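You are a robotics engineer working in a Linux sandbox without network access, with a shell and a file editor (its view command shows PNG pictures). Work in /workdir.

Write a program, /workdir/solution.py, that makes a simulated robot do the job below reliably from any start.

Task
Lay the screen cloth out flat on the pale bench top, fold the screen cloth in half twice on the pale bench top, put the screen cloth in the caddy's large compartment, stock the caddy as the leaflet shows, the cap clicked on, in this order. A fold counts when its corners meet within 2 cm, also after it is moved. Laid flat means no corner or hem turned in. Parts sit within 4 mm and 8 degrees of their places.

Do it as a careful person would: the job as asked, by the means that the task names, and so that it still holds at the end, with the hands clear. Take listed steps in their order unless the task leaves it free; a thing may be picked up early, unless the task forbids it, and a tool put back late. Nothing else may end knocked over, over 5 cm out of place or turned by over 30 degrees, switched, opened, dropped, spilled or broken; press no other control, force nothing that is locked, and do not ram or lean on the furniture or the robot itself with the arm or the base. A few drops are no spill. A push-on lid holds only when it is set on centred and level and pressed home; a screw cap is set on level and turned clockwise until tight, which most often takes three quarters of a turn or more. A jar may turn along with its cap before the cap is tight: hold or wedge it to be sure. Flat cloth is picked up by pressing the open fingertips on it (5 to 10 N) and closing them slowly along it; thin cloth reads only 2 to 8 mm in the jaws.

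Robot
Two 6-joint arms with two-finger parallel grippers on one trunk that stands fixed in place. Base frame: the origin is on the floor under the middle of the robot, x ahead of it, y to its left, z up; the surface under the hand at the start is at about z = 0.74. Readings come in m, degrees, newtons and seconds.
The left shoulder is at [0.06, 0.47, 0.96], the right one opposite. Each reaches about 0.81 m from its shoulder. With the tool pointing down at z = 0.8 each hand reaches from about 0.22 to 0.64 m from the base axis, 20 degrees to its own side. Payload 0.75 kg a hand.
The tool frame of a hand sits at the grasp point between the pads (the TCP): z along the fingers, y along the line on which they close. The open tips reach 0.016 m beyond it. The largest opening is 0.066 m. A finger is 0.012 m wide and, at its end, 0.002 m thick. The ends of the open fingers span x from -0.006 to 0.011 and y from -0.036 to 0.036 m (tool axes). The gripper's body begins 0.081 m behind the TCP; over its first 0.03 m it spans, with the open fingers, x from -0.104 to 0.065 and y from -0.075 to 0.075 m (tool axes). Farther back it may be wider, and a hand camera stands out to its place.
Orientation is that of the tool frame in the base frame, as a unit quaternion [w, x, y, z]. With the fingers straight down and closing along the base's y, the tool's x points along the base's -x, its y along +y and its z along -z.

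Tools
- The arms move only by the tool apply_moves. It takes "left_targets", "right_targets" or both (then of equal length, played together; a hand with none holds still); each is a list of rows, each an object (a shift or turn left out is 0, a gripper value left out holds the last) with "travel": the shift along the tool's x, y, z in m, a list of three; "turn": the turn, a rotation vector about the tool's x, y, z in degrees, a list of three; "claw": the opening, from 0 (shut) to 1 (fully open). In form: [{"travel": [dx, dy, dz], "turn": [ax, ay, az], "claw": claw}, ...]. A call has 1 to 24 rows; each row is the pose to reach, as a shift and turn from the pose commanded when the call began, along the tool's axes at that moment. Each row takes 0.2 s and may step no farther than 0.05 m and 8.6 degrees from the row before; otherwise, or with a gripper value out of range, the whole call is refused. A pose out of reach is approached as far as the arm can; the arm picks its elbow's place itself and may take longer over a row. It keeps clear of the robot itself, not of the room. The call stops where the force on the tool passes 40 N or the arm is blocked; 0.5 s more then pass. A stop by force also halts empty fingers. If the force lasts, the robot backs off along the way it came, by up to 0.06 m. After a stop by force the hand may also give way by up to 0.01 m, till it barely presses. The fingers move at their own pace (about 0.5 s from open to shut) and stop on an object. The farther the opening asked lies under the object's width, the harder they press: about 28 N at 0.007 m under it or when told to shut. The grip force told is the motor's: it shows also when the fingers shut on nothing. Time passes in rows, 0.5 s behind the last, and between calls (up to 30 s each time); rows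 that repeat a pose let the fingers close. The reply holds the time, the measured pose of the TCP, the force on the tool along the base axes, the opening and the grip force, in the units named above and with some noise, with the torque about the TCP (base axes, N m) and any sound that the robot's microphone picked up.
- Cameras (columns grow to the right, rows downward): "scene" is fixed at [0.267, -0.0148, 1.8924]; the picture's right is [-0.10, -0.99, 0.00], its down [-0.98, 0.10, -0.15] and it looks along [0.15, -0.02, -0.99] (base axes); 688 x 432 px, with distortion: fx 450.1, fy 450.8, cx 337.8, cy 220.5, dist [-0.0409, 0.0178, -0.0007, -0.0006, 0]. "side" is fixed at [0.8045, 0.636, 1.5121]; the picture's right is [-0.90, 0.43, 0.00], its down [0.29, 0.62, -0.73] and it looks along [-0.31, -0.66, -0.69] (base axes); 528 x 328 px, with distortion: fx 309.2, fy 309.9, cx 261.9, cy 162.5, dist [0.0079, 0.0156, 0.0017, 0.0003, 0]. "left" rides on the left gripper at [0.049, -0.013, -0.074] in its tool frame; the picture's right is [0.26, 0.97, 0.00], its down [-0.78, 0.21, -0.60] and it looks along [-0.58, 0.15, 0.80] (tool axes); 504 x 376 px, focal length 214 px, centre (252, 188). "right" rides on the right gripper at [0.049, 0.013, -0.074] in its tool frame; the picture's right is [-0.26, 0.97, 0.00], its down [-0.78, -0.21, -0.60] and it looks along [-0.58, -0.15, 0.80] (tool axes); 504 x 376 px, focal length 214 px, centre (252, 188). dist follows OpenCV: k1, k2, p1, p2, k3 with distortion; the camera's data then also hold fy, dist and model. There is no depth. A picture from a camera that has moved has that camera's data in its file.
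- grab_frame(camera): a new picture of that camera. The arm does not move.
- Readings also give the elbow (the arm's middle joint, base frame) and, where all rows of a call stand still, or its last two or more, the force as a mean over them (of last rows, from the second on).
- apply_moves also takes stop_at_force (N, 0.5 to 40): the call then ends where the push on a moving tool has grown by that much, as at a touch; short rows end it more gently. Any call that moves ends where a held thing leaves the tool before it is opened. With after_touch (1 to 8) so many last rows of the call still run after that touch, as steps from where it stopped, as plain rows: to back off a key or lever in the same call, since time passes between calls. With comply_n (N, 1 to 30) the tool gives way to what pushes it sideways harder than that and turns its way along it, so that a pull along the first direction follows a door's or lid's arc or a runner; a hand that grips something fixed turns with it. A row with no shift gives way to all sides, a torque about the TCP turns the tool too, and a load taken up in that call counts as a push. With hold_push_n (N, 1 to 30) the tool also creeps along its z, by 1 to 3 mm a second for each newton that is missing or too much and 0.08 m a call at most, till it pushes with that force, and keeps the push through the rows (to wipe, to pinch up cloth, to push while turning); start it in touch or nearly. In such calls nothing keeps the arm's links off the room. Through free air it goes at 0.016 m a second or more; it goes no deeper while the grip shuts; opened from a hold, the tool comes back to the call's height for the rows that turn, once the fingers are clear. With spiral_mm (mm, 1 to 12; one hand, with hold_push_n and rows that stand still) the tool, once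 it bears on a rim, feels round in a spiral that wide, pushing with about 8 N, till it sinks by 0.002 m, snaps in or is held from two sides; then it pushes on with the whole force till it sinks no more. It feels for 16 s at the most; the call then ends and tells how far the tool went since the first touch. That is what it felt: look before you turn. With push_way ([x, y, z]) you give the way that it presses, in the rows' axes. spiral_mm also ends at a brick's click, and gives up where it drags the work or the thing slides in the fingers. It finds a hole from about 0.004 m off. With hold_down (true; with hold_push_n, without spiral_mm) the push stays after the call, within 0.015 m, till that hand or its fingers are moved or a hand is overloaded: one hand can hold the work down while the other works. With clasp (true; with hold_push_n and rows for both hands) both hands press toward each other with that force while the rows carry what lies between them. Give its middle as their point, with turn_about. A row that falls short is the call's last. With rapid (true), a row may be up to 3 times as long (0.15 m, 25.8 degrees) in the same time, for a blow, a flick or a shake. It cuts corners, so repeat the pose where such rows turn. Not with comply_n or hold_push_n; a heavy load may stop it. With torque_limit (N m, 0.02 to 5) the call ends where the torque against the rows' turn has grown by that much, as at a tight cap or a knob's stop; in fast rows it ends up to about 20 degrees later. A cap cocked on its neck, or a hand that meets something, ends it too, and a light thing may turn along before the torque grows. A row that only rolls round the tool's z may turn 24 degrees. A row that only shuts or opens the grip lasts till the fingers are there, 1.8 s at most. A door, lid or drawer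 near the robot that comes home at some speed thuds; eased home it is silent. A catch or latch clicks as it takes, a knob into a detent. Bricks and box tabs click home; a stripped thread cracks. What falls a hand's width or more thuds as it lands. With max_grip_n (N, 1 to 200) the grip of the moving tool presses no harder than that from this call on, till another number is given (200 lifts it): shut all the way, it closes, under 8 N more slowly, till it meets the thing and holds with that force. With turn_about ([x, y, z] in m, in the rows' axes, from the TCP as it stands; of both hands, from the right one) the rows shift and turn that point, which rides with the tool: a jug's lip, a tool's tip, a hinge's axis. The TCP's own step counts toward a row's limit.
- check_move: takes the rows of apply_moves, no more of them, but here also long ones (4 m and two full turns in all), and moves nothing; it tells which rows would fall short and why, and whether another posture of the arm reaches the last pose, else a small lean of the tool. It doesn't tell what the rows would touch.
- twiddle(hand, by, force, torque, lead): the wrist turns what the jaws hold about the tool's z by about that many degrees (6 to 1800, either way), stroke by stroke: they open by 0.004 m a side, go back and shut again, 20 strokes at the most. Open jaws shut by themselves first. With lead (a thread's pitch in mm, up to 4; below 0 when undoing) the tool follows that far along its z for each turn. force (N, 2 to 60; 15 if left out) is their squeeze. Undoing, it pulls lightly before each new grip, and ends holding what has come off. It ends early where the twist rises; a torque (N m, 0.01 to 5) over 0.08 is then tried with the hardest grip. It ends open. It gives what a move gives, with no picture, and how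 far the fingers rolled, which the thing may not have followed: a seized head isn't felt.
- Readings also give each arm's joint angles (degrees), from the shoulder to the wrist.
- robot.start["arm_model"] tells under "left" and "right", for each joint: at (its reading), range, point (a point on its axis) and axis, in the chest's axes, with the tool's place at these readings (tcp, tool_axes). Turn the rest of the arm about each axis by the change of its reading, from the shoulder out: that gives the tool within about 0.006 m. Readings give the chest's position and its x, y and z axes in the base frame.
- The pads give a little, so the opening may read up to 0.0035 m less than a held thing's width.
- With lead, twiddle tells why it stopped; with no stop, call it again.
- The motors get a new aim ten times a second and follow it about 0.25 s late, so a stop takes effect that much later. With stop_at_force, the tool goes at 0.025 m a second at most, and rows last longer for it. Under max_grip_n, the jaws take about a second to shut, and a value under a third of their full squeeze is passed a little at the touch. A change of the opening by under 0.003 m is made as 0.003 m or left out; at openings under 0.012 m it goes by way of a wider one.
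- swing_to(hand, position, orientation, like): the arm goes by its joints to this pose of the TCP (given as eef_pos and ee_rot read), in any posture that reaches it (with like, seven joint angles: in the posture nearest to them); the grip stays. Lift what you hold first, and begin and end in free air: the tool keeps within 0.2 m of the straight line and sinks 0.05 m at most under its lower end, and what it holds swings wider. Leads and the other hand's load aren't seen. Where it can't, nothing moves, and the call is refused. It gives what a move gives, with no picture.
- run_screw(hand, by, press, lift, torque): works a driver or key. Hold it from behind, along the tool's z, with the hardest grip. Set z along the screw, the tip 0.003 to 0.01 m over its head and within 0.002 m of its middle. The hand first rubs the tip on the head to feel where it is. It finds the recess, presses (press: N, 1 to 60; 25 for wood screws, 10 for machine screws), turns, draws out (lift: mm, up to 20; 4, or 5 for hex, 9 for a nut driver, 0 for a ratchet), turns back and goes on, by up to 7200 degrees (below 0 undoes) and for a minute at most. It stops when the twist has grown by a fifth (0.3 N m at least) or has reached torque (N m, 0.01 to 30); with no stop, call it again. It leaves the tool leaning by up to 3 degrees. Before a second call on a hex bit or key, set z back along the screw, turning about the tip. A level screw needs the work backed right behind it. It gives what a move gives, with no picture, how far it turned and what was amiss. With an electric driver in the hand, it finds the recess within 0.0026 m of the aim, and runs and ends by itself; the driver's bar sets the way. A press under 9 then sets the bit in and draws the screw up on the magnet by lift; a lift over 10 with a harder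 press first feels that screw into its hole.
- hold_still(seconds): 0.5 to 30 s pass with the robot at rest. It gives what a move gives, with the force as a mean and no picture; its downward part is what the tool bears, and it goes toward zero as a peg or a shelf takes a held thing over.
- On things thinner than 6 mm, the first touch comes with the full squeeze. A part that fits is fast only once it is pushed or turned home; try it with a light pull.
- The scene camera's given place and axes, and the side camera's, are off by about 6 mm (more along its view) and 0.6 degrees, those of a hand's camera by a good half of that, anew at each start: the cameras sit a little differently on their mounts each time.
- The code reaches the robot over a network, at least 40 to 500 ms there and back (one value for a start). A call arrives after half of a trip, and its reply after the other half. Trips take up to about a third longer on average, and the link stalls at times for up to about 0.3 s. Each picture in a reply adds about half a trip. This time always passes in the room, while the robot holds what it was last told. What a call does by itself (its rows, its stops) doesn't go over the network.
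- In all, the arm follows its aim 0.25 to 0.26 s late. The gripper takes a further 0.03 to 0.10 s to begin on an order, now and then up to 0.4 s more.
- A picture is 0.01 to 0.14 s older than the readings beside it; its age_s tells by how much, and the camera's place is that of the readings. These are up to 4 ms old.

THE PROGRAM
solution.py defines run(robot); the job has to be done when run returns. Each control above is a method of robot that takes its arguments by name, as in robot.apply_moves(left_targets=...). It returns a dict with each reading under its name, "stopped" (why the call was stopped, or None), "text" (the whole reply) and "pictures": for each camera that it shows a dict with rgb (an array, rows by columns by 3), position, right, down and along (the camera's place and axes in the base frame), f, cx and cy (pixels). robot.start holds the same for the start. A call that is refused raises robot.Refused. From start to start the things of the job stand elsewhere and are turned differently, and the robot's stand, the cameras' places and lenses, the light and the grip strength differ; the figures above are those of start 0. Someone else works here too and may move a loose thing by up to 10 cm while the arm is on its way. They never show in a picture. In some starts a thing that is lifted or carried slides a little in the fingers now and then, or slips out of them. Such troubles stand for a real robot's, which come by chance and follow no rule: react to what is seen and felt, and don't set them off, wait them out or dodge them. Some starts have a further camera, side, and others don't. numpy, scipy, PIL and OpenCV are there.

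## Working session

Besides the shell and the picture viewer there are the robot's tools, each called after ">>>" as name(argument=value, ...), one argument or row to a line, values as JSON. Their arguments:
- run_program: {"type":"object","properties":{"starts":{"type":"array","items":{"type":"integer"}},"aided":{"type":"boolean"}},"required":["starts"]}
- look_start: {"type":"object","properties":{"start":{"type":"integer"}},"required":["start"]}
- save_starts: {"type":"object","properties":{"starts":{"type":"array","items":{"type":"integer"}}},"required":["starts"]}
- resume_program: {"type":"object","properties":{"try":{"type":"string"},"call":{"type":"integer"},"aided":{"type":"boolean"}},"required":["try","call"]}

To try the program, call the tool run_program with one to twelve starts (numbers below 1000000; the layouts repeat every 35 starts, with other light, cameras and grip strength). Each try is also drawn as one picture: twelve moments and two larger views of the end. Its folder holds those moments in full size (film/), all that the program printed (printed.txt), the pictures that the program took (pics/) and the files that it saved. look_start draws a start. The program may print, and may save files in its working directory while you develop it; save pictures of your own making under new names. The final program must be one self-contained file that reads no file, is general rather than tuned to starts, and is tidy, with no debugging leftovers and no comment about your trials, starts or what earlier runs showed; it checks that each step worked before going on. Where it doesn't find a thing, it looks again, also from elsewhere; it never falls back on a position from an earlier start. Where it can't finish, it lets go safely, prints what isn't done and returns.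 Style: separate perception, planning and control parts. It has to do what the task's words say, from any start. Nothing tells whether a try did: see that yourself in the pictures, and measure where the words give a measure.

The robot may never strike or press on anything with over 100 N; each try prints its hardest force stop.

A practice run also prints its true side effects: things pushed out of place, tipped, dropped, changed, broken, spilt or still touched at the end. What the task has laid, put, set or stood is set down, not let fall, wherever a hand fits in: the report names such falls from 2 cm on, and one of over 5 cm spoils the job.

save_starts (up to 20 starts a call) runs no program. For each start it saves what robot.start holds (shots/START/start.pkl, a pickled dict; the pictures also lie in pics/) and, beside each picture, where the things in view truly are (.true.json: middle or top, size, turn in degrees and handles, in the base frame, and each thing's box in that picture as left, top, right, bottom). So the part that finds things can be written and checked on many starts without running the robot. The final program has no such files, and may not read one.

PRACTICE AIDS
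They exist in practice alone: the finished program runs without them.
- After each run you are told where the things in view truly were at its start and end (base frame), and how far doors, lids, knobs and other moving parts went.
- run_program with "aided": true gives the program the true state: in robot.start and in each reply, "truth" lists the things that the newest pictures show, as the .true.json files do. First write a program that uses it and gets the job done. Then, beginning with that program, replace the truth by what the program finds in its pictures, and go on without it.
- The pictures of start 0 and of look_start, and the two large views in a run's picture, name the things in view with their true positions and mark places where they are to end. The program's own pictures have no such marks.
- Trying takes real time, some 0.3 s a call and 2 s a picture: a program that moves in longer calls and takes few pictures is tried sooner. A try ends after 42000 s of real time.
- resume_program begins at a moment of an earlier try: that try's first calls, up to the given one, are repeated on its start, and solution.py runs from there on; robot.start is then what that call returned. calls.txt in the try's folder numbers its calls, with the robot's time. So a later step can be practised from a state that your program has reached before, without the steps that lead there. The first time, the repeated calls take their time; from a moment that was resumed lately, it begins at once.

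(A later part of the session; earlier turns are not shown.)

```bash
cd /workdir/dev; cat f2.py; cat > a83.py <<'E'
import subprocess,re,sys
R=[]
for run in sys.argv[1:]:
    L=subprocess.run(['python3','f2.py',run],capture_output=True,text=True).stdout.split('\n')
    for a,b in zip(L,L[1:]):
        m=re.search(r': (.*)h(\d+)/(\d+)',a); g=re.search(r'max (\d+)',b)
        if m and g: R.append((int(m[3]),int(m[2]),m[1],int(g[1]),run,a.split()[0],a.split()[1],b.strip()[:60]))
for r in sorted(R): print(*r)
E
python3 a83.py 103 104 108 109 110
```

```text
import sys,glob,re
for d in sorted(glob.glob('/workdir/runs/%s_start*'%sys.argv[1]),key=lambda s:int(s.split('start')[1])):
    on=False
    for l in open(d+'/log.txt'):
        if 'F2 plan' in l: on=True; print(d.split('start')[1],l.split()[0][1:],l.split('F2 plan')[1].strip(),end=': '); n=0
        elif not on: continue
        elif 'pinched' in l: print('P%.0f'%(1e4*float(re.search(r', (0\.\d+), \[',l)[1])),end=' ')
        elif '] hold' in l and n==0: print('h'+'/'.join('%.0f'%(1e4*float(x)) for x in l.split('[')[-1][:-2].split(',')),end=' ')
        elif 'LAYERS' in l:
            s=re.sub(r'\[ ','[',re.sub(' +',' ',l.split('LAYERS')[1].strip()))
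            if n==0 or s!=last: print('\n     ',s,end='')
            n+=1; last=s
        elif 'STEP' in l or 'MISHAP' in l: on=False; print(' OK' if 'True' in l else '')
24 36 P36 h36  131 110 151 1716 u [145 152 186 151] v [71 -25 -54 59] z [3 1 1 6] max 131 to
26 36 P36 h36  120 109 150 727 u [153 176 185 123] v [57 12 -23 80] z [5 1 1 1] max 120 top
28 18 P58 h18  159 108 150 335 u [142 99 177 147] v [70 -83 -51 64] z [1 1 1 9] max 159 top
29 31 P34 h31  138 109 147 927 u [151 153 192 124] v [43 -87 -22 48] z [2 1 1 3] max 138 to
31 22 P77 h22  187 103 75 1110 u [150 130 189 131] v [75 -45 -86 92] z [1 2 1 1] max 187 to
32 22 P68 h22  25 104 109 930 u [129 149 149 146] v [45 41 51 63] z [9 7 11 4] max 25 top 
32 46 P48 h46  46 110 151 1283 u [149 160 180 147] v [64 53 31 60] z [1 3 1 12] max 46 top 
34 46 P48 h46  130 110 160 1542 u [119 127 176 127] v [82 -46 -35 70] z [8 1 13 1] max 130 t
36 29 P60 h29  47 110 162 1403 u [124 142 146 155] v [83 78 67 52] z [1 2 14 19] max 47 top
36 31 P32 h31  27 110 160 1336 u [144 162 151 147] v [63 52 69 73] z [1 6 7 9] max 27 top 0
36 42 P42 h42  21 104 124 233 u [142 155 159 140] v [63 51 55 65] z [1 3 5 7] max 21 top 0
37 31 P31 h31  44 110 158 589 u [146 150 175 143] v [67 61 39 69] z [1 1 1 2] max 44 top 0
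38 28 P36 h28  53 110 151 662 u [139 158 130 125] v [42 54 88 92] z [1 1 1 4] max 53 top 0
38 29 P29 h29  20 108 143 229 u [141 145 158 143] v [73 68 63 66] z [1 3 5 7] max 20 top 0
38 32 P32 h32  21 104 130 549 u [140 154 156 152] v [80 65 70 75] z [1 1 2 7] max 21 top 0
38 41 P41 h41  14 108 142 752 u [136 144 147 140] v [66 60 60 54] z [1 4 6 7] max 14 top 0
38 42 P45 h42  38 103 84 551 u [134 137 161 142] v [76 71 49 56] z [1 8 1 8] max 38 top 0
38 57 P57 h57  18 104 138 1140 u [139 138 151 139] v [73 70 71 68] z [1 2 15 17] max 18 top
39 48 P48 h48  53 104 125 873 u [122 129 161 165] v [72 68 36 43] z [4 3 3 5] max 53 top 0
40 21 P21 h21  39 104 127 281 u [151 157 156 128] v [56 51 68 77] z [1 3 3 1] max 39 top 0
40 29 P42 h29  29 103 70 374 u [132 152 157 147] v [75 64 61 62] z [1 1 2 5] max 29 top 0
40 34 P34 h34  16 103 71 364 u [131 144 144 137] v [66 60 56 62] z [1 1 3 3] max 16 top 0
40 35 P35 h35  40 104 109 597 u [132 137 164 148] v [73 69 50 53] z [6 6 5 11] max 40 top 
40 36 P42 h36  26 109 109 623 u [133 154 152 147] v [73 63 60 55] z [1 1 3 15] max 26 top 
40 43 P46 h43  13 110 154 373 u [149 156 154 147] v [63 61 65 62] z [1 3 8 12] max 13 top 
40 44 P44 h44  48 109 148 804 u [127 132 163 155] v [72 66 45 34] z [4 11 2 12] max 48 top
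41 29 P29 h29  13 110 162 525 u [147 153 158 151] v [64 59 63 63] z [1 5 7 8] max 13 top 0
41 31 P37 h31  13 103 100 308 u [138 145 147 147] v [79 76 71 73] z [2 7 7 9] max 13 top 0
41 34 P54 h34  19 103 72 267 u [133 146 148 144] v [69 63 58 64] z [1 5 6 10] max 19 top 
41 40 P40 h40  15 109 142 301 u [132 141 146 142] v [71 66 69 69] z [1 2 7 9] max 15 top 0
41 41 P41 h41  20 110 162 1006 u [145 162 151 151] v [70 60 65 68] z [3 1 2 9] max 20 top 0
41 46 P46 h46  21 103 101 720 u [136 152 152 148] v [71 66 61 65] z [8 3 10 23] max 21 top
41 54 P54 h54  170 104 131 1080 u [126 165 179 131] v [70 -31 -91 68] z [3 2 10 3] max 170 t
42 26 P47 h26  35 110 161 1450 u [132 166 156 145] v [67 57 57 66] z [1 4 19 12] max 35 top
42 30 P38 h30  18 104 138 337 u [134 150 151 146] v [76 74 71 72] z [6 2 10 17] max 18 top
42 45 P48 h48  51 108 143 443 u [126 137 164 163] v [80 71 47 47] z [1 2 1 3] max 51 top 0
42 48 P48 h48  38 104 109 276 u [135 138 165 147] v [75 72 52 64] z [1 2 1 4] max 38 top 0
42 49 P50 h49  21 110 160 1748 u [144 148 149 131] v [75 70 71 60] z [2 6 8 10] max 21 top 
43 20 P53 h20  28 103 70 646 u [146 162 167 147] v [60 50 49 67] z [1 1 2 9] max 28 top 0
43 24 P24 h24  19 109 75 1198 u [141 149 155 141] v [69 67 68 60] z [2 5 8 19] max 19 top 
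43 29 P29 h29  26 104 124 736 u [131 154 146 139] v [63 52 59 63] z [1 7 13 21] max 26 top
43 33 P33 h33  15 110 155 1618 u [142 150 150 148] v [67 65 63 66] z [1 4 8 15] max 15 top 
43 34 P35 h34  13 104 125 379 u [143 150 150 147] v [73 64 68 72] z [1 7 9 11] max 13 top 
43 36 P53 h36  95 103 75 524 u [143 151 192 150] v [67 59 -14 60] z [1 1 1 2] max 95 top 
43 45 P47 h47  16 109 142 891 u [140 147 147 143] v [58 58 61 66] z [1 1 8 14] max 16 top 
43 45 P48 h45  13 110 157 402 u [136 143 146 145] v [76 75 70 71] z [1 5 8 9] max 13 top 0
44 27 P54 h27  69 108 131 714 u [114 146 178 161] v [59 33 33 17] z [1 1 7 5] max 69 top 0
44 31 P31 h31  12 104 112 424 u [139 147 150 144] v [63 58 59 62] z [5 3 5 7] max 12 top 0
44 31 P44 h31  34 110 158 411 u [125 148 152 151] v [84 76 63 63] z [4 4 1 7] max 34 top 0
44 34 P34 h34  22 110 161 502 u [146 152 151 146] v [63 57 66 57] z [1 2 12 22] max 22 top
44 37 P40 h37  17 110 159 1072 u [138 145 150 143] v [65 62 59 60] z [1 7 7 16] max 17 top 
44 42 P42 h42  40 108 147 331 u [127 159 154 156] v [70 46 54 53] z [6 1 1 7] max 40 top 0
44 42 P43 h42  10 104 127 526 u [147 151 150 151] v [65 60 62 61] z [2 2 3 10] max 10 top 
44 48 P48 h48  15 110 151 1052 u [143 152 155 153] v [72 69 63 69] z [1 4 3 6] max 15 top 0
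44 57 P59 h57  125 109 149 742 u [140 178 198 150] v [64 -26 -47 60] z [2 4 8 13] max 125 t
45 35 P35 h35  11 109 143 426 u [140 145 147 148] v [68 68 69 68] z [1 6 9 9] max 11 top 0
45 46 P46 h46  16 109 140 585 u [144 148 151 146] v [67 60 63 59] z [4 6 8 18] max 16 top 
45 48 P48 h48  29 108 143 766 u [132 149 154 146] v [80 63 63 59] z [1 1 8 15] max 29 top 
46 35 P35 h35  13 110 161 1858 u [140 149 151 146] v [71 67 64 66] z [5 7 8 12] max 13 top 
46 46 P46 h46  12 104 122 737 u [141 146 147 146] v [72 65 65 63] z [5 7 9 11] max 12 top 
46 47 P47 h47  23 109 109 926 u [145 152 151 139] v [69 63 67 62] z [1 2 8 21] max 23 top 
46 48 P49 h48  23 110 161 1018 u [147 150 153 137] v [66 55 65 62] z [1 7 13 21] max 23 top
46 50 P50 h50  26 110 155 1229 u [150 146 143 138] v [56 68 76 76] z [1 8 13 13] max 26 top
46 53 P53 h53  18 109 148 239 u [133 143 143 145] v [69 68 63 69] z [1 4 11 15] max 18 top
47 48 P49 h48  19 108 149 599 u [143 152 138 148] v [68 66 53 68] z [1 8 5 14] max 19 top 
48 31 P48 h48  27 108 131 491 u [134 141 151 141] v [71 69 51 69] z [5 6 5 10] max 27 top 
48 33 P33 h33  26 103 98 437 u [132 156 153 148] v [72 62 61 71] z [1 2 6 11] max 26 top 
48 44 P48 h44  52 103 72 625 u [121 148 149 158] v [81 63 57 46] z [1 1 2 10] max 52 top 
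48 51 P54 h51  13 110 158 1515 u [144 146 147 144] v [72 64 71 71] z [1 3 13 14] max 13 top
48 57 P57 h57  20 110 153 880 u [131 141 145 141] v [61 72 72 78] z [9 12 15 16] max 20 to
49 38 P38 h38  15 110 152 353 u [145 148 149 148] v [65 61 55 68] z [2 3 3 11] max 15 top 
49 46 P51 h46  19 109 146 359 u [146 152 151 141] v [62 59 61 59] z [1 4 6 19] max 19 top 
49 47 P47 h47  22 103 71 955 u [129 133 143 142] v [74 65 59 63] z [1 9 10 11] max 22 top
51 32 P54 h32  15 109 143 748 u [136 144 146 146] v [71 69 69 72] z [2 2 11 13] max 15 top
51 37 P37 h37  16 110 159 235 u [143 145 151 136] v [62 59 63 66] z [1 4 5 8] max 16 top 0
51 43 P46 h46  14 109 146 850 u [143 148 150 140] v [68 64 61 57] z [1 4 11 9] max 14 top 
51 47 P51 h51  16 104 132 996 u [135 141 144 143] v [68 63 67 66] z [1 4 10 15] max 16 top
51 51 P57 h54  17 110 153 222 u [141 147 148 136] v [69 66 66 76] z [1 1 8 8] max 17 top 0
52 47 P47 h47  12 110 156 599 u [139 147 149 145] v [65 63 60 64] z [3 4 4 13] max 12 top 
52 50 P50 h50  13 109 150 431 u [142 153 152 149] v [68 68 70 69] z [1 4 5 12] max 13 top 
53 46 P46 h46  13 109 141 707 u [145 144 146 143] v [60 54 59 63] z [1 10 12 13] max 13 to
54 37 P37 h37  48 109 131 504 u [148 156 127 120] v [59 57 83 84] z [1 1 9 16] max 48 top 
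54 48 P51 h48  13 109 131 250 u [138 142 145 145] v [70 70 70 71] z [1 2 4 12] max 13 top 
55 48 P48 h48  12 109 75 606 u [149 157 156 153] v [72 68 68 72] z [1 7 10 11] max 12 top
58 32 P67 h32  21 103 93 488 u [137 153 155 146] v [79 74 71 75] z [1 3 7 7] max 21 top 0
70 48 P48 h48  20 110 159 576 u [143 147 150 137] v [62 56 59 70] z [5 7 14 5] max 20 top 
82 39 P39 h39  118 104 132 531 u [130 182 188 142] v [64 -35 -38 54] z [9 1 1 7] max 118 to
84 22 P22 h22  35 103 75 258 u [149 142 171 147] v [59 61 49 74] z [1 2 4 5] max 35 top 0
104 32 P32 h32  22 104 108 229 u [138 140 156 144] v [71 70 60 66] z [4 5 1 5] max 22 top 0
116 31 P34 h31  168 104 131 526 u [123 169 182 149] v [67 -4 -90 64] z [12 1 23 6] max 168 t
```

```bash
cd /workdir/dev; cat z.py; ls ../runs/110_start159 | grep -v "^c" | tail -60 | tr '\n' ' '; rm -f ../view/a.png; python3 z.py 3 '110_start160/s1786_peek.jpg' '110_start161/s1056_peek.jpg' '110_start159/s1110_peek.jpg' '110_start159/s*_socket.jpg'
```

```text
# z.py cols file... : c*.pkl -> zoomed top view round the cloth with true corners; jpg as is
from a23 import *
from PIL import Image
import os
def zoomed(f,half=float(os.environ.get("H",0.17))):
    cell=half/189
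    b,V,d=loadc(f); m=b.cloth.middle; g=Grid(m-half,m+half,cell)
    im=np.clip(cv2.remap(V.rgb.astype(np.float32),g.pixels(V,BENCH_Z+0.005),None,cv2.INTER_CUBIC),0,255).astype(np.uint8)
    for k,c in enumerate(d['truth'].get('screen cloth',{}).get('own_corners',[])):
        p=tuple(int(v) for v in g.index(np.array(c))[::-1]); cv2.circle(im,p,3,(255,0,0),1); cv2.putText(im,str(k),(p[0]+4,p[1]-4+10*(k%2)),0,.4,(255,0,0),1)
    return im
cols=int(sys.argv[1]); ims=[]
for pat in sys.argv[2:]:
    for f in sorted(glob.glob('/workdir/runs/'+pat)):
        im=zoomed(f) if f.endswith('.pkl') else np.array(Image.open(f).convert('RGB'))
        s=min(376/im.shape[0],504/im.shape[1]); im=cv2.resize(im,None,fx=s,fy=s,interpolation=cv2.INTER_AREA)
        cv2.putText(im,'/'.join(f.split('/')[-2:])[:-4],(3,12),0,.42,(0,0,255),1); ims.append(im)
rows=[]
for i in range(0,len(ims),cols):
    rows.append(np.hstack([np.pad(x,((0,378-x.shape[0]),(0,2),(0,0))) for x in ims[i:i+cols]]))
W=max(r.shape[1] for r in rows); os.makedirs('/workdir/view',exist_ok=True)
Image.fromarray(np.vstack([np.pad(r,((0,0),(0,W-r.shape[1]),(0,0))) for r in rows])).save('/workdir/view/a.png')
s550_f28_top.jpg s554_peek.jpg s559_f29_top.jpg s575_f30_top.jpg s587_ridge_r.jpg s588_ridge_s.jpg s600_f31_top.jpg s612_f32_top.jpg s614_f33_top.jpg s626_f34_top.jpg s641_f35_top.jpg s658_f36_top.jpg s680_f37_top.jpg s700_f38_top.jpg s717_f39_top.jpg s729_f40_top.jpg s740_f41_top.jpg s752_f42_top.jpg s763_f43_top.jpg s774_f44_top.jpg s785_f45_top.jpg s804_f46_top.jpg s816_f47_top.jpg s827_f48_top.jpg s830_peek.jpg s834_peek.jpg s845_f49_top.jpg s848_peek.jpg s854_peek.jpg s866_f50_top.jpg s870_peek.jpg s874_peek.jpg s885_f51_top.jpg s889_peek.jpg s894_f52_top.jpg s910_f53_top.jpg s923_f54_top.jpg s934_f55_top.jpg s946_f56_top.jpg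 s957_f57_top.jpg s971_f58_top.jpg s982_f59_top.jpg s985_f60_top.jpg s988_f61_top.jpg s991_f62_top.jpg s994_f63_top.jpg solution.py st1_1056.pkl st1_218.pkl st1_560.pkl st1_895.pkl st2_1072.pkl st2_235.pkl st2_576.pkl st2_911.pkl st3_1096.pkl st3_263.pkl st3_601.pkl st4_1115.pkl st5_1126.pkl 
```

View /workdir/view/a.png

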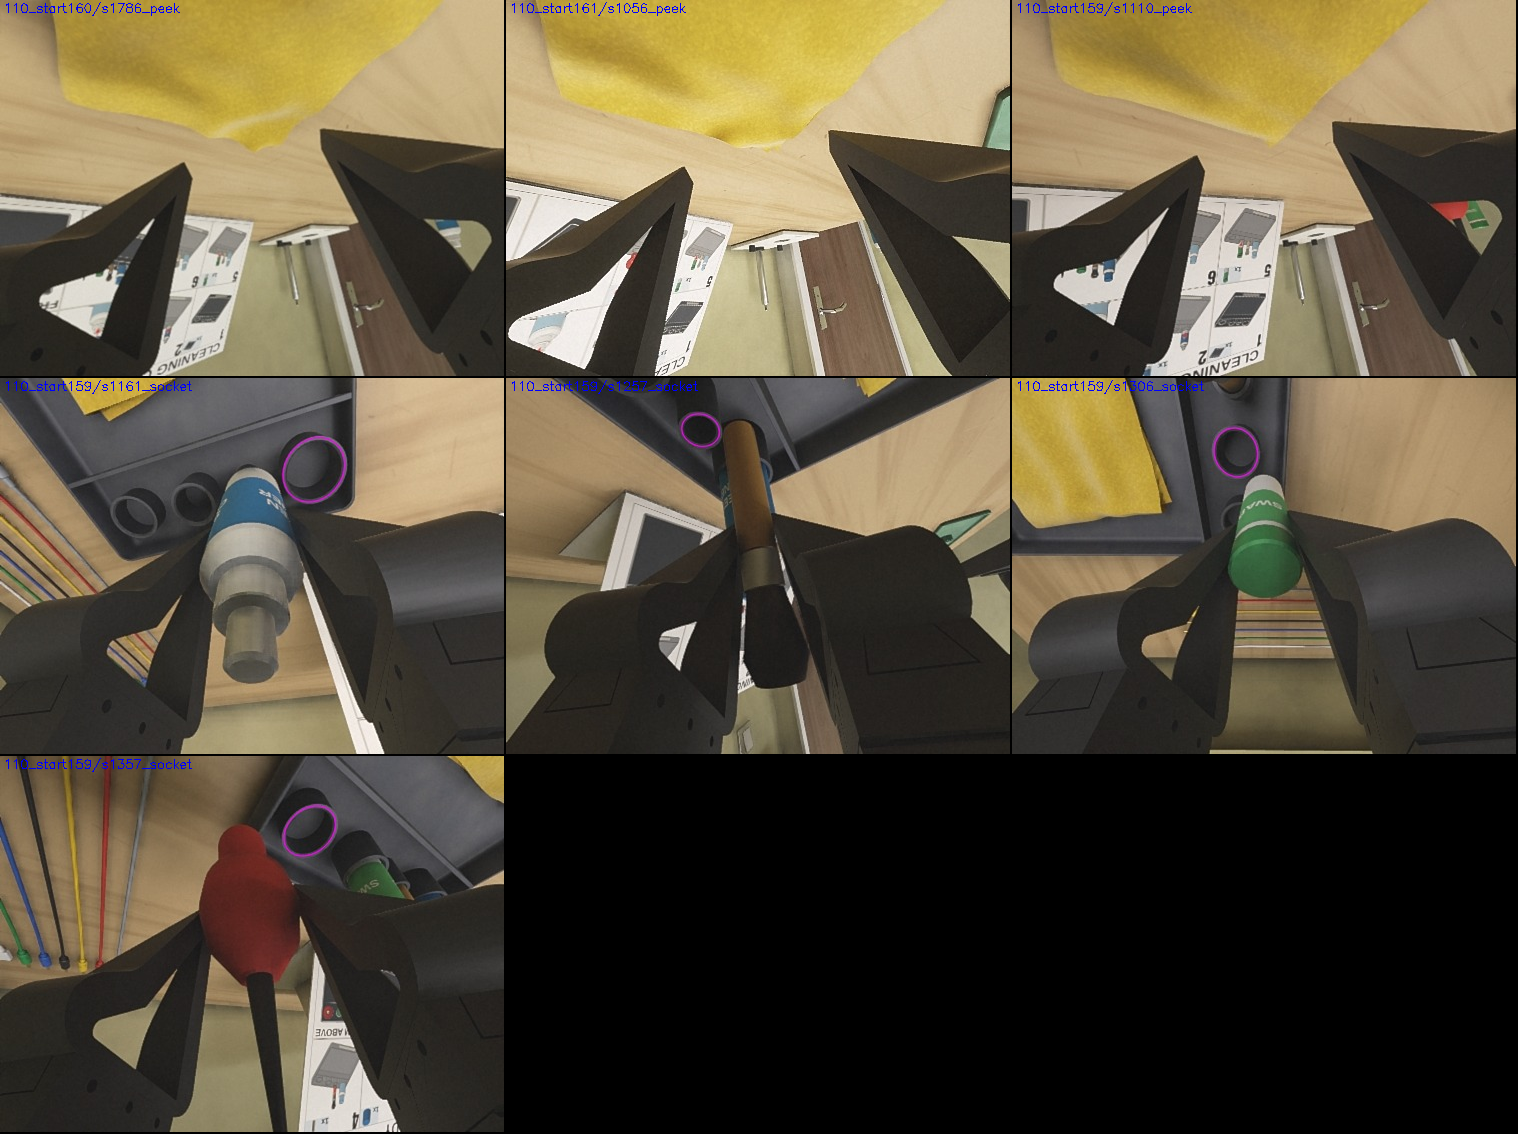

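```bash
cd /workdir/runs; grep -v "corners \[" 110_start155/log.txt | awk -F'[][ ]' '$2>=1655 && $2<=1765' | cut -c1-230; echo; grep -v "corners \[" 110_start162/log.txt | awk -F'[][ ]' '$2>=1555 && $2<=1600' | cut -c1-230
```

```text
[1655 t4160] f97 area 0.257 sides [143.8, 139.5, 139.8, 147.2] bulge [6.4, 3.7, 3.5, 5.0] miss [3.5, 7.1, 2.6, 7.2] 
[1655 t4160] LAYERS u [148 155 153 150] v [66 64 61 65] z [ 1  5  9 15] max 14 top 0.757 share 1.03 [150.6, 154.5]
[1655 t4160] STEP make its corners meet False [150.6, 154.5] lee 1.5
[1655 t4160] pairs [(8.2, [522.9, -102.9], [393.4, -255.4]), (13.3, [534.4, -249.6], [522.9, -102.9]), (14.5, [522.9, -102.9], [381.3, -116.7])] best 7.0
[1655 t4160] strip right [506.6, -121.8] 49 0.0 [451.5, -286.5] -60.0
[1659 t4176] bear {'right': ([0.4, 0.1, 8.1], 3.0, [-7.0, -5.0, 13.0])}
[1660 t4179] pinched {'right': ([506.6, -121.8], 49, np.float64(0.0), 0.0023, [3.5, 1.7, 3.1], 10, 0)}
[1661 t4181] hold [0.0023]
[1664 t4194] DID strip
[1670 t4203] f98 area 0.335 sides [175.2, 218.1, 131.7, 185.0] bulge [26.8, 42.5, 7.6, 60.4] miss [-1.2, 21.4, 6.7, -2.1] 
[1670 t4203] pairs [(4.9, [474.0, -277.0], [239.4, -85.0]), (9.7, [474.0, -277.0], [394.0, -112.0]), (11.9, [394.0, -112.0], [239.4, -85.0])] best 6.1
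[1675 t4219] bear {'left': ([3.0, -3.9, 5.8], 1.2, [-1.0, 3.0, 4.0]), 'right': ([0.1, -0.1, 2.0], -1.8, [-1.0, 0.0, 13.0])}
[1676 t4220] bear {'left': ([3.3, -4.9, 9.4], 0.8, [-4.0, 9.0, 8.0]), 'right': ([0.2, -0.0, 5.0], -1.8, [-7.0, -3.0, 15.0])}
[1677 t4220] NOTE apply_moves stopped in row 1 (right hand): the force on the tool passed its limit at 40 N (the readings are from after the stop); the commanded pose is now the measured one STOPPED stopped in row 1 (right hand): 
[1677 t4222] MISHAP the fingers were stopped
[1687 t4239] f99 area 0.331 sides [172.2, 215.4, 132.1, 181.3] bulge [25.6, 44.3, 8.2, 60.7] miss [-0.8, 23.5, 7.3, -2.2] 
[1687 t4239] pairs [(3.6, [473.0, -274.0], [238.8, -86.0]), (10.2, [473.0, -274.0], [394.6, -112.6]), (10.7, [394.6, -112.6], [238.8, -86.0])] best 4.8
[1692 t4255] bear {'left': ([3.9, -3.8, 8.4], 1.1, [-3.0, 9.0, 9.0]), 'right': ([-1.2, -1.7, 3.4], -1.8, [-4.0, -2.0, 11.0])}
[1693 t4258] pinched {'left': ([232.7, -117.0], -114, np.float64(20.0), 0.0, [3.5, -3.1, -5.3], 2, 0), 'right': ([441.1, -276.4], -39, np.float64(0.0), 0.005, [-0.1, -1.4, -2.0], 12, 0)}
[1695 t4263] MISHAP the fingers have not caught the cloth
[1702 t4277] f100 area 0.324 sides [126.1, 229.1, 124.5, 209.0] bulge [6.1, 68.2, 7.1, 49.9] miss [-5.5, 3.3, 6.6, -5.1] 
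[1702 t4277] pairs [(6.9, [466.9, -275.1], [364.5, -94.5]), (10.7, [466.9, -275.1], [238.2, -86.0]), (11.5, [466.9, -275.1], [222.1, -208.1])] best 7.0
[1702 t4277] strip right [340.7, -122.8] 50 0.0 [451.5, -286.5] -60.0
[1706 t4290] bear {'right': ([0.0, 0.3, 4.8], 1.0, [-2.0, -2.0, 11.0])}
[1707 t4293] pinched {'right': ([340.7, -122.8], 50, np.float64(0.0), 0.0, [5.3, -3.2, 0.9], 11, 0)}
[1709 t4298] MISHAP the fingers have not caught the cloth
[1714 t4305] f101 area 0.331 sides [130.4, 248.6, 207.5, 128.3] bulge [8.9, 42.1, 47.1, 3.0] miss [0.7, 3.0, -3.3, 0.4] 
[1714 t4305] pairs [(10.1, [468.6, -270.4], [222.6, -208.6]), (10.8, [468.6, -270.4], [235.1, -84.9]), (14.5, [468.6, -270.4], [364.5, -91.5])] best 7.0
[1714 t4305] strip right [426.6, -261.0] -13 0.0 [451.5, -286.5] -60.0
[1718 t4319] bear {'right': ([-0.2, 0.4, 4.3], -0.9, [-3.0, -2.0, 11.0])}
[1719 t4320] bear {'right': ([-0.1, 0.5, 7.0], -1.0, [-6.0, -4.0, 19.0])}
[1720 t4324] pinched {'right': ([426.6, -261.0], -13, np.float64(0.0), 0.0026, [3.3, -2.5, -0.4], 19, 1)}
[1721 t4326] hold [0.0026]
[1724 t4338] DID strip
[1730 t4352] f102 area 0.321 sides [25.3, 309.1, 48.9, 343.4] bulge [3.0, 68.7, 5.5, 40.9] miss [7.6, 7.4, 26.0, 8.1] 
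[1730 t4352] pairs [(4.6, [498.0, -299.0], [234.0, -76.8]), (4.9, [498.0, -299.0], [322.4, -91.4]), (6.4, [234.0, -76.8], [406.0, -195.4])] best 4.8
[1735 t4370] bear {'left': ([1.8, -5.5, 13.0], 0.5, [-3.0, 9.0, 13.0]), 'right': ([1.1, -0.4, 6.0], 0.3, [-6.0, -2.0, 16.0])}
[1736 t4374] pinched {'left': ([250.4, -98.2], -40, np.float64(4.0), 0.0, [7.6, -6.3, -0.5], 12, 1), 'right': ([471.0, -298.4], -55, np.float64(12.0), 0.0026, [5.3, 1.8, -0.7], 7, 0)}
[1738 t4378] MISHAP the fingers have not caught the cloth
[1745 t4393] f103 area 0.321 sides [21.7, 335.1, 13.3, 344.4] bulge [3.0, 64.0, 3.1, 44.5] miss [8.6, 3.3, 0.3, 7.4] 
[1745 t4393] pairs [(2.7, [500.3, -306.7], [315.0, -89.0]), (4.8, [500.3, -306.7], [234.2, -85.8]), (8.1, [234.2, -85.8], [406.7, -190.7])] best 2.8
[1750 t4409] bear {'left': ([2.5, -5.6, 12.2], 1.0, [-2.0, 6.0, 9.0]), 'right': ([0.4, -0.3, 4.9], -1.8, [-4.0, -2.0, 12.0])}
[1751 t4411] bear {'left': ([2.7, -6.0, 14.9], 0.9, [-3.0, 9.0, 12.0]), 'right': ([0.5, -0.2, 7.6], -1.9, [-5.0, -3.0, 17.0])}
[1752 t4411] NOTE apply_moves stopped in row 4 (right hand): the force on the tool passed its limit at 40 N (the readings are from after the stop); the commanded pose is now the measured one STOPPED stopped in row 4 (right hand): 
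[1752 t4413] MISHAP the fingers were stopped
[1762 t4430] f104 area 0.321 sides [28.2, 339.7, 13.4, 345.9] bulge [3.9, 64.6, 3.1, 39.5] miss [19.3, 2.0, -2.4, 11.5] 
[1762 t4430] pairs [(4.5, [496.6, -316.4], [231.5, -87.5]), (7.4, [406.1, -190.1], [231.5, -87.5]), (12.9, [496.6, -316.4], [406.1, -190.1])] best 4.6

[1555 t4105] hold [0.0024, 0.0108]
[1558 t4111] taut 250.3 259.4 [0.0024, 0.0103]
[1558 t4111] site [264.0, -180.0] 190 cost 0.6
[1559 t4117] DID shallow towards gap 248
[1567 t4134] f96 area 0.438 sides [285.7, 15.8, 401.0, 220.5] bulge [44.1, 2.6, 11.0, 6.9] miss [7.6, 9.7, -0.9, 3.4] 
[1567 t4134] pairs [(4.0, [283.5, -330.0], [457.0, 32.6]), (12.6, [457.0, 32.6], [222.0, -50.1]), (19.9, [283.5, -330.0], [222.0, -50.1])] best 4.0
[1571 t4147] bear {'left': ([1.6, -2.3, 8.9], 1.1, [-6.0, 7.0, 11.0]), 'right': ([-1.3, -3.7, 2.9], -0.4, [-2.0, -3.0, 15.0])}
[1572 t4148] bear {'left': ([1.7, -2.2, 9.2], 1.0, [-5.0, 7.0, 11.0]), 'right': ([-1.0, -3.8, 4.9], -0.5, [-5.0, -8.0, 28.0])}
[1573 t4148] NOTE apply_moves stopped in row 4 (right hand): the force on the tool passed its limit at 47 N (the readings are from after the stop); the commanded pose is now the measured one STOPPED stopped in row 4 (right hand): 
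[1573 t4150] MISHAP the fingers were stopped
[1583 t4166] f97 area 0.440 sides [287.1, 15.6, 402.4, 220.6] bulge [42.4, 4.8, 5.4, 9.9] miss [9.1, 4.5, 5.2, -6.3] 
[1583 t4166] pairs [(4.0, [456.8, 33.0], [267.8, -328.8]), (12.7, [456.8, 33.0], [221.0, -50.4]), (19.7, [267.8, -328.8], [221.0, -50.4])] best 4.1
[1587 t4180] bear {'left': ([1.0, -1.7, 8.6], 1.0, [-8.0, 9.0, 10.0]), 'right': ([-0.2, -1.7, 3.8], -0.6, [-4.0, -4.0, 27.0])}
[1588 t4180] NOTE apply_moves stopped in row 8 (right hand): the force on the tool passed its limit at 40 N (the readings are from after the stop); the commanded pose is now the measured one STOPPED stopped in row 8 (right hand): 
[1588 t4182] MISHAP the fingers were stopped
[1597 t4197] f98 area 0.434 sides [283.6, 10.6, 402.0, 218.7] bulge [34.8, 1.8, 13.1, 16.4] miss [11.8, -5.5, 0.2, -2.4] 
[1597 t4197] pairs [(11.5, [458.8, 30.0], [272.3, -328.0]), (14.7, [272.3, -328.0], [224.0, -57.0]), (15.7, [458.8, 30.0], [224.0, -57.0])] best 10.0
[1597 t4197] strip right [433.6, 2.9] 47 4.0 [464.0, -342.5] -70.0
```

```bash
cd /workdir; cat src/50_control.py
```

```text
# ======================================================================================
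# Control: soft arms that follow true poses
# ======================================================================================

ROW_TIME, ROWS_PER_CALL = 0.2, 24
ROW_SHIFT, ROW_TURN = 0.048, 8.2


def quaternion(axes):
    x, y, z, w = Rotation.from_matrix(axes).as_quat()
    return [float(w), float(x), float(y), float(z)]


def eased(count):
    """Shares of a way after each of count rows, with a soft start and stop."""
    t = np.arange(1, count + 1) / count
    return t - 0.6 * np.sin(2 * np.pi * t) / (2 * np.pi)


def rows_needed(start, goal, speed):
    turn = np.degrees(length(turn_vector(start.axes.T @ goal.axes)))
    return int(np.ceil(1.6 * max(length(goal.place - start.place) / (speed * ROW_TIME), turn / 7.0, 0.6)))


def straight(start, goal, speed=0.15, count=None):
    """Poses that take the fingertips along a straight line."""
    turn = turn_vector(start.axes.T @ goal.axes)
    return [Pose.with_tip(start.tip + t * (goal.tip - start.tip), start.axes @ turn_matrix(t * turn))
            for t in eased(count or rows_needed(start, goal, speed))]


def around(side, start, goal, speed=0.2):
    """Poses that take the hand round its shoulder, never twisting the wrist past its stop."""
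    def coordinates(pose):
        reach = pose.place - SHOULDER[side]
        axes = rot_z(-heading(reach)) @ pose.axes
        axis = np.cross(-UP, axes[:, 2])
        lean = unit(axis) * np.arctan2(length(axis), -axes[2, 2])
        twist = heading((turn_matrix(-lean) @ axes @ FINGERS_DOWN)[:, 0])
        return np.r_[heading(reach), length(reach[:2]), reach[2], twist, lean]

    def pose_at(c):
        return Pose(SHOULDER[side] + at_height(c[1] * direction(c[0]), c[2]),
                    rot_z(c[0]) @ turn_matrix(c[4:]) @ rot_z(c[3]) @ FINGERS_DOWN)

    first, change = coordinates(start), coordinates(goal) - coordinates(start)
    fine = [pose_at(first + t * change) for t in np.linspace(0, 1, 9)]
    count = int(np.ceil(sum(rows_needed(a, b, speed) - 0.5 for a, b in zip(fine, fine[1:]))))
    return [pose_at(first + t * change) for t in eased(count)]


class Arm:
    """One arm: its errors, where it was told to be, and where the motors say it is."""

    def __init__(self, side):
        self.side, self.errors = side, ArmErrors(side)
        self.joints = self.command = self.aim = None
        self.way, self.trim = np.ones(6), np.zeros(6)
        self.width = self.opening = FULL_OPENING
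        self.force, self.in_step, self.misses = np.zeros(3), False, 0

    def update(self, reply):
        w, x, y, z = reply[self.side + "_ee_rot"]
        read = Pose(np.array(reply[self.side + "_eef_pos"]), Rotation.from_quat([x, y, z, w]).as_matrix())
        self.joints, self.width = inverse(self.side, read), reply[self.side + "_gripper_width"]
        self.force = np.array(reply.get(self.side + "_mean force", reply[self.side + "_contact_force"]))

    @property
    def pose(self):
        return self.errors.true_pose(self.joints)

    @property
    def goal(self):
        return self.errors.true_pose(self.aim)

    @property
    def held_up(self):
        """By how much something keeps the fingertips above their goal."""
        return self.pose.tip[2] - self.goal.tip[2]

    def lag(self):
        """By how much each joint stays off its command, from weight and from friction."""
        shoulder, elbow, wrist = gravity_levers(self.aim)
        sag = np.array([0, 3.0 * shoulder, 1.6 * elbow, 0, 1.2 * wrist, 0])
        friction = np.array([0.13, 0.17 + 1.7 * shoulder, 0.45, 0.08, 0.2, 0.18])
        return sag - friction * self.way + self.trim

    def command_for(self, pose):
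        """Take aim at a true pose and give the pose to command for it."""
        aim = self.errors.motor_angles(pose)
        self.way = np.clip(self.way + (aim - self.aim) / 0.08, -1, 1)
        self.aim = aim
        return forward(self.side, aim - self.lag())

    def lost_command(self):
        """After a stop, the commanded pose is the measured one."""
        self.aim, self.way, self.in_step = self.joints.copy(), np.zeros(6), False
        self.command = forward(self.side, self.aim)


class Rig:
    """The robot: moves in true poses, and pictures with true camera poses."""

    def __init__(self, robot):
        self.robot, self.arms = robot, {side: Arm(side) for side in SIDES}
        self.scene_pose, self.reply, self.heard = None, None, ""
        self.take(robot.start)
        for arm in self.arms.values():
            arm.lost_command()

    def take(self, reply):
        self.reply, self.heard = reply, self.heard + str(reply.get("heard") or "")
        for arm in self.arms.values():
            arm.update(reply)
        return reply

    @property
    def errors(self):
        return {side: arm.errors for side, arm in self.arms.items()}

    @property
    def goals(self):
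        return {side: arm.goal for side, arm in self.arms.items()}

    def swing(self, side, pose):
        """Go to a pose through free air, if there is a way; this also makes the commanded pose known exactly."""
        arm = self.arms[side]
        before = arm.command, arm.aim, arm.way, arm.trim, False
        for short in (0.0, 0.01, 0.03):
            arm.trim, arm.in_step = np.zeros(6), True
            arm.command = arm.command_for(pose.shifted(short * unit(SHOULDER[side] - pose.place)))
            try:
                if self.take(self.robot.swing_to(hand=side, position=arm.command.place.tolist(),
                                                 orientation=quaternion(arm.command.axes)))["stopped"]:
                    arm.lost_command()
                return
            except self.robot.Refused:
                log('REFUSED swing', side, traceback.format_exc()[-300:])  #D
                arm.command, arm.aim, arm.way, arm.trim, arm.in_step = before

    def play(self, paths, openings=None, **options):
        """Follow a list of true poses with each hand named; openings gives widths, one or one a row."""
        openings = openings or {}
        count = max([len(path) for path in paths.values()] + [np.size(widths) for widths in openings.values()])
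        padded = lambda items: list(items) + [items[-1]] * (count - len(items))
        sides = [side for side in SIDES if side in paths or side in openings]
        commands = {side: [self.arms[side].command_for(pose) for pose in padded(paths[side])] if side in paths
                    else [self.arms[side].command] * count for side in sides}
        widths = {side: padded(np.atleast_1d(openings[side])) for side in openings}
        steps, last = [], {side: self.arms[side].command for side in sides}
        for i in range(count):
            pieces = max(self.pieces(last[side], commands[side][i]) for side in sides)
            for k in range(1, pieces + 1):
                steps.append({side: (self.between(last[side], commands[side][i], k / pieces),
                                     widths[side][i] if side in widths else None) for side in sides})
            last = {side: commands[side][i] for side in sides}
        size = int(np.ceil(len(steps) / np.ceil(len(steps) / ROWS_PER_CALL)))
        for first in range(0, len(steps), size):
            chunk = steps[first:first + size]
            rows = {side + "_targets": [self.row(self.arms[side], *step[side]) for step in chunk] for side in sides}
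            reply = self.take(self.robot.apply_moves(**rows, **options))
            for side in sides:
                self.arms[side].command, width = chunk[-1][side]
                if width is not None:
                    self.arms[side].opening = width
                if reply["stopped"]:
                    self.arms[side].lost_command()
            if reply["stopped"]:
                break
        return reply

    @staticmethod
    def pieces(start, goal):
        turn = np.degrees(length(turn_vector(start.axes.T @ goal.axes)))
        return int(max(length(goal.place - start.place) / ROW_SHIFT, turn / ROW_TURN)) + 1

    @staticmethod
    def between(start, goal, share):
        return Pose(start.place + share * (goal.place - start.place),
                    start.axes @ turn_matrix(share * turn_vector(start.axes.T @ goal.axes)))

    @staticmethod
    def row(arm, pose, width):
        row = {"travel": arm.command.local(pose.place).tolist(),
               "turn": np.degrees(turn_vector(arm.command.axes.T @ pose.axes)).tolist()}
        if width is not None:
            row["claw"] = float(np.clip(width / FULL_OPENING, 0, 1))
        return row

    def move(self, side, *poses, speed=0.15, opening=None, **options):
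        """Go straight through the poses, one after the other."""
        stations = [self.arms[side].goal, *poses]
        path = [pose for a, b in zip(stations, stations[1:]) for pose in straight(a, b, speed)]
        return self.play({side: path}, None if opening is None else {side: opening}, **options)

    def glide(self, goals, speed=0.15, openings=None, **options):
        """Take each hand named straight to its goal, all in the same time."""
        count = max(rows_needed(self.arms[side].goal, goal, speed) for side, goal in goals.items())
        return self.play({side: straight(self.arms[side].goal, goal, count=count) for side, goal in goals.items()},
                         openings, **options)

    def travel(self, goals, speed=0.25, openings=None):
        """Take each hand named round its shoulder to its goal, clear of the other arm."""
        paths = transit(self.goals, goals, speed)
        if paths is None:
            for side, path in ways_home(self.goals, speed):
                self.play({side: path})
            paths = transit(self.goals, goals, speed)
        if paths is None:
            raise Mishap("the arms are in each other's way")
        return self.play(paths, openings)

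    def resume(self, side):
        """After a stop or a move that fell short, make the commanded pose known again."""
        self.swing(side, self.arms[side].pose.shifted(UP * 0.01))

    def withdraw(self, side):
        """Draw the hand back along its fingers to a safe height."""
        arm = self.arms[side]
        if arm.pose.tip[2] < SAFE_Z - 0.018:
            self.move(side, backed_off(self.goals, side))
        if not arm.in_step or length(arm.pose.tip - arm.goal.tip) > 0.006:
            self.resume(side)
            if arm.pose.tip[2] < SAFE_Z - 0.018:
                self.move(side, backed_off(self.goals, side))

    def stow(self, *sides):
        for side in sides:
            self.withdraw(side)
        away = [side for side in sides if length(self.arms[side].goal.place - stowed(side).place) > 0.02]
        if away:
            self.travel({side: stowed(side) for side in away}, speed=0.3)
        for side in sides:
            if not self.arms[side].in_step:
                self.swing(side, stowed(side))

    def fetch(self, side, pose, opening):
        """Bring one empty hand to a pose in free air, with the other out of the way."""
        self.stow(*(other for other in SIDES if other != side))
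        self.withdraw(side)
        self.travel({side: pose}, openings={side: opening})
        self.withdraw(side)

    def settle(self, side, tolerance=0.001, tries=3):
        """Trim the command until the hand is at its goal, unless it is so far off that something must be in its way."""
        arm = self.arms[side]
        for _ in range(tries):
            if not tolerance < length(arm.pose.tip - arm.goal.tip) < 0.009:
                break
            error = arm.aim - arm.joints
            turned = (error * arm.way < 0) & (abs(error) > 0.1)
            arm.trim -= np.where(turned, 0.0, error * (abs(error) > 0.03))
            arm.way = np.where(turned, np.sign(error), arm.way)
            self.play({side: [arm.goal] * 2})

    def ease_down(self, side, pose, tries=3):
        """Come down to a pose in free air by small steps, trimming the command after each; anew if the hand ends well off it."""
        arm = self.arms[side]
        for height in (0.007, 0.0035, 0.0):
            self.play({side: straight(arm.goal, pose.shifted(UP * height), speed=0.04) + [pose.shifted(UP * height)]})
            arm.trim -= np.clip(0.8 * (arm.aim - arm.joints), -0.4, 0.4)
        if tries > 1 and length(arm.pose.tip - pose.tip) > 0.004:
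            log('ease again', mm(arm.pose.tip - pose.tip), arm.trim.round(2), (arm.aim - arm.joints).round(2))  #D
            self.move(side, pose.shifted(UP * 0.013), speed=0.04)
            self.ease_down(side, pose, tries - 1)

    def grip(self, openings, rows=3, **options):
        """Take the fingers of each hand named to a width, evenly over some rows."""
        widths = {side: np.linspace(self.arms[side].width, width, rows + 1)[1:] for side, width in openings.items()}
        return self.play({}, widths, **options)

    def look(self, camera, frames=1):
        pictures = [self.robot.grab_frame(camera=camera)["pictures"][camera] for _ in range(frames)]
        view = View({**pictures[-1], "rgb": np.mean([picture["rgb"] for picture in pictures], axis=0, dtype=np.float32)})
        if camera in SIDES:
            axes = view.pose.axes @ CAMERA_AXES[camera].T
            view.joints = inverse(camera, Pose(view.pose.place - axes @ CAMERA_PLACE[camera], axes))
            arm = self.arms[camera]
            view.pose, view.hidden = arm.errors.camera_pose(view.joints), finger_mask(view, arm.errors.camera_on_hand(), arm.width)
        elif self.scene_pose is not None:
            view.pose = self.scene_pose
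        return view
```

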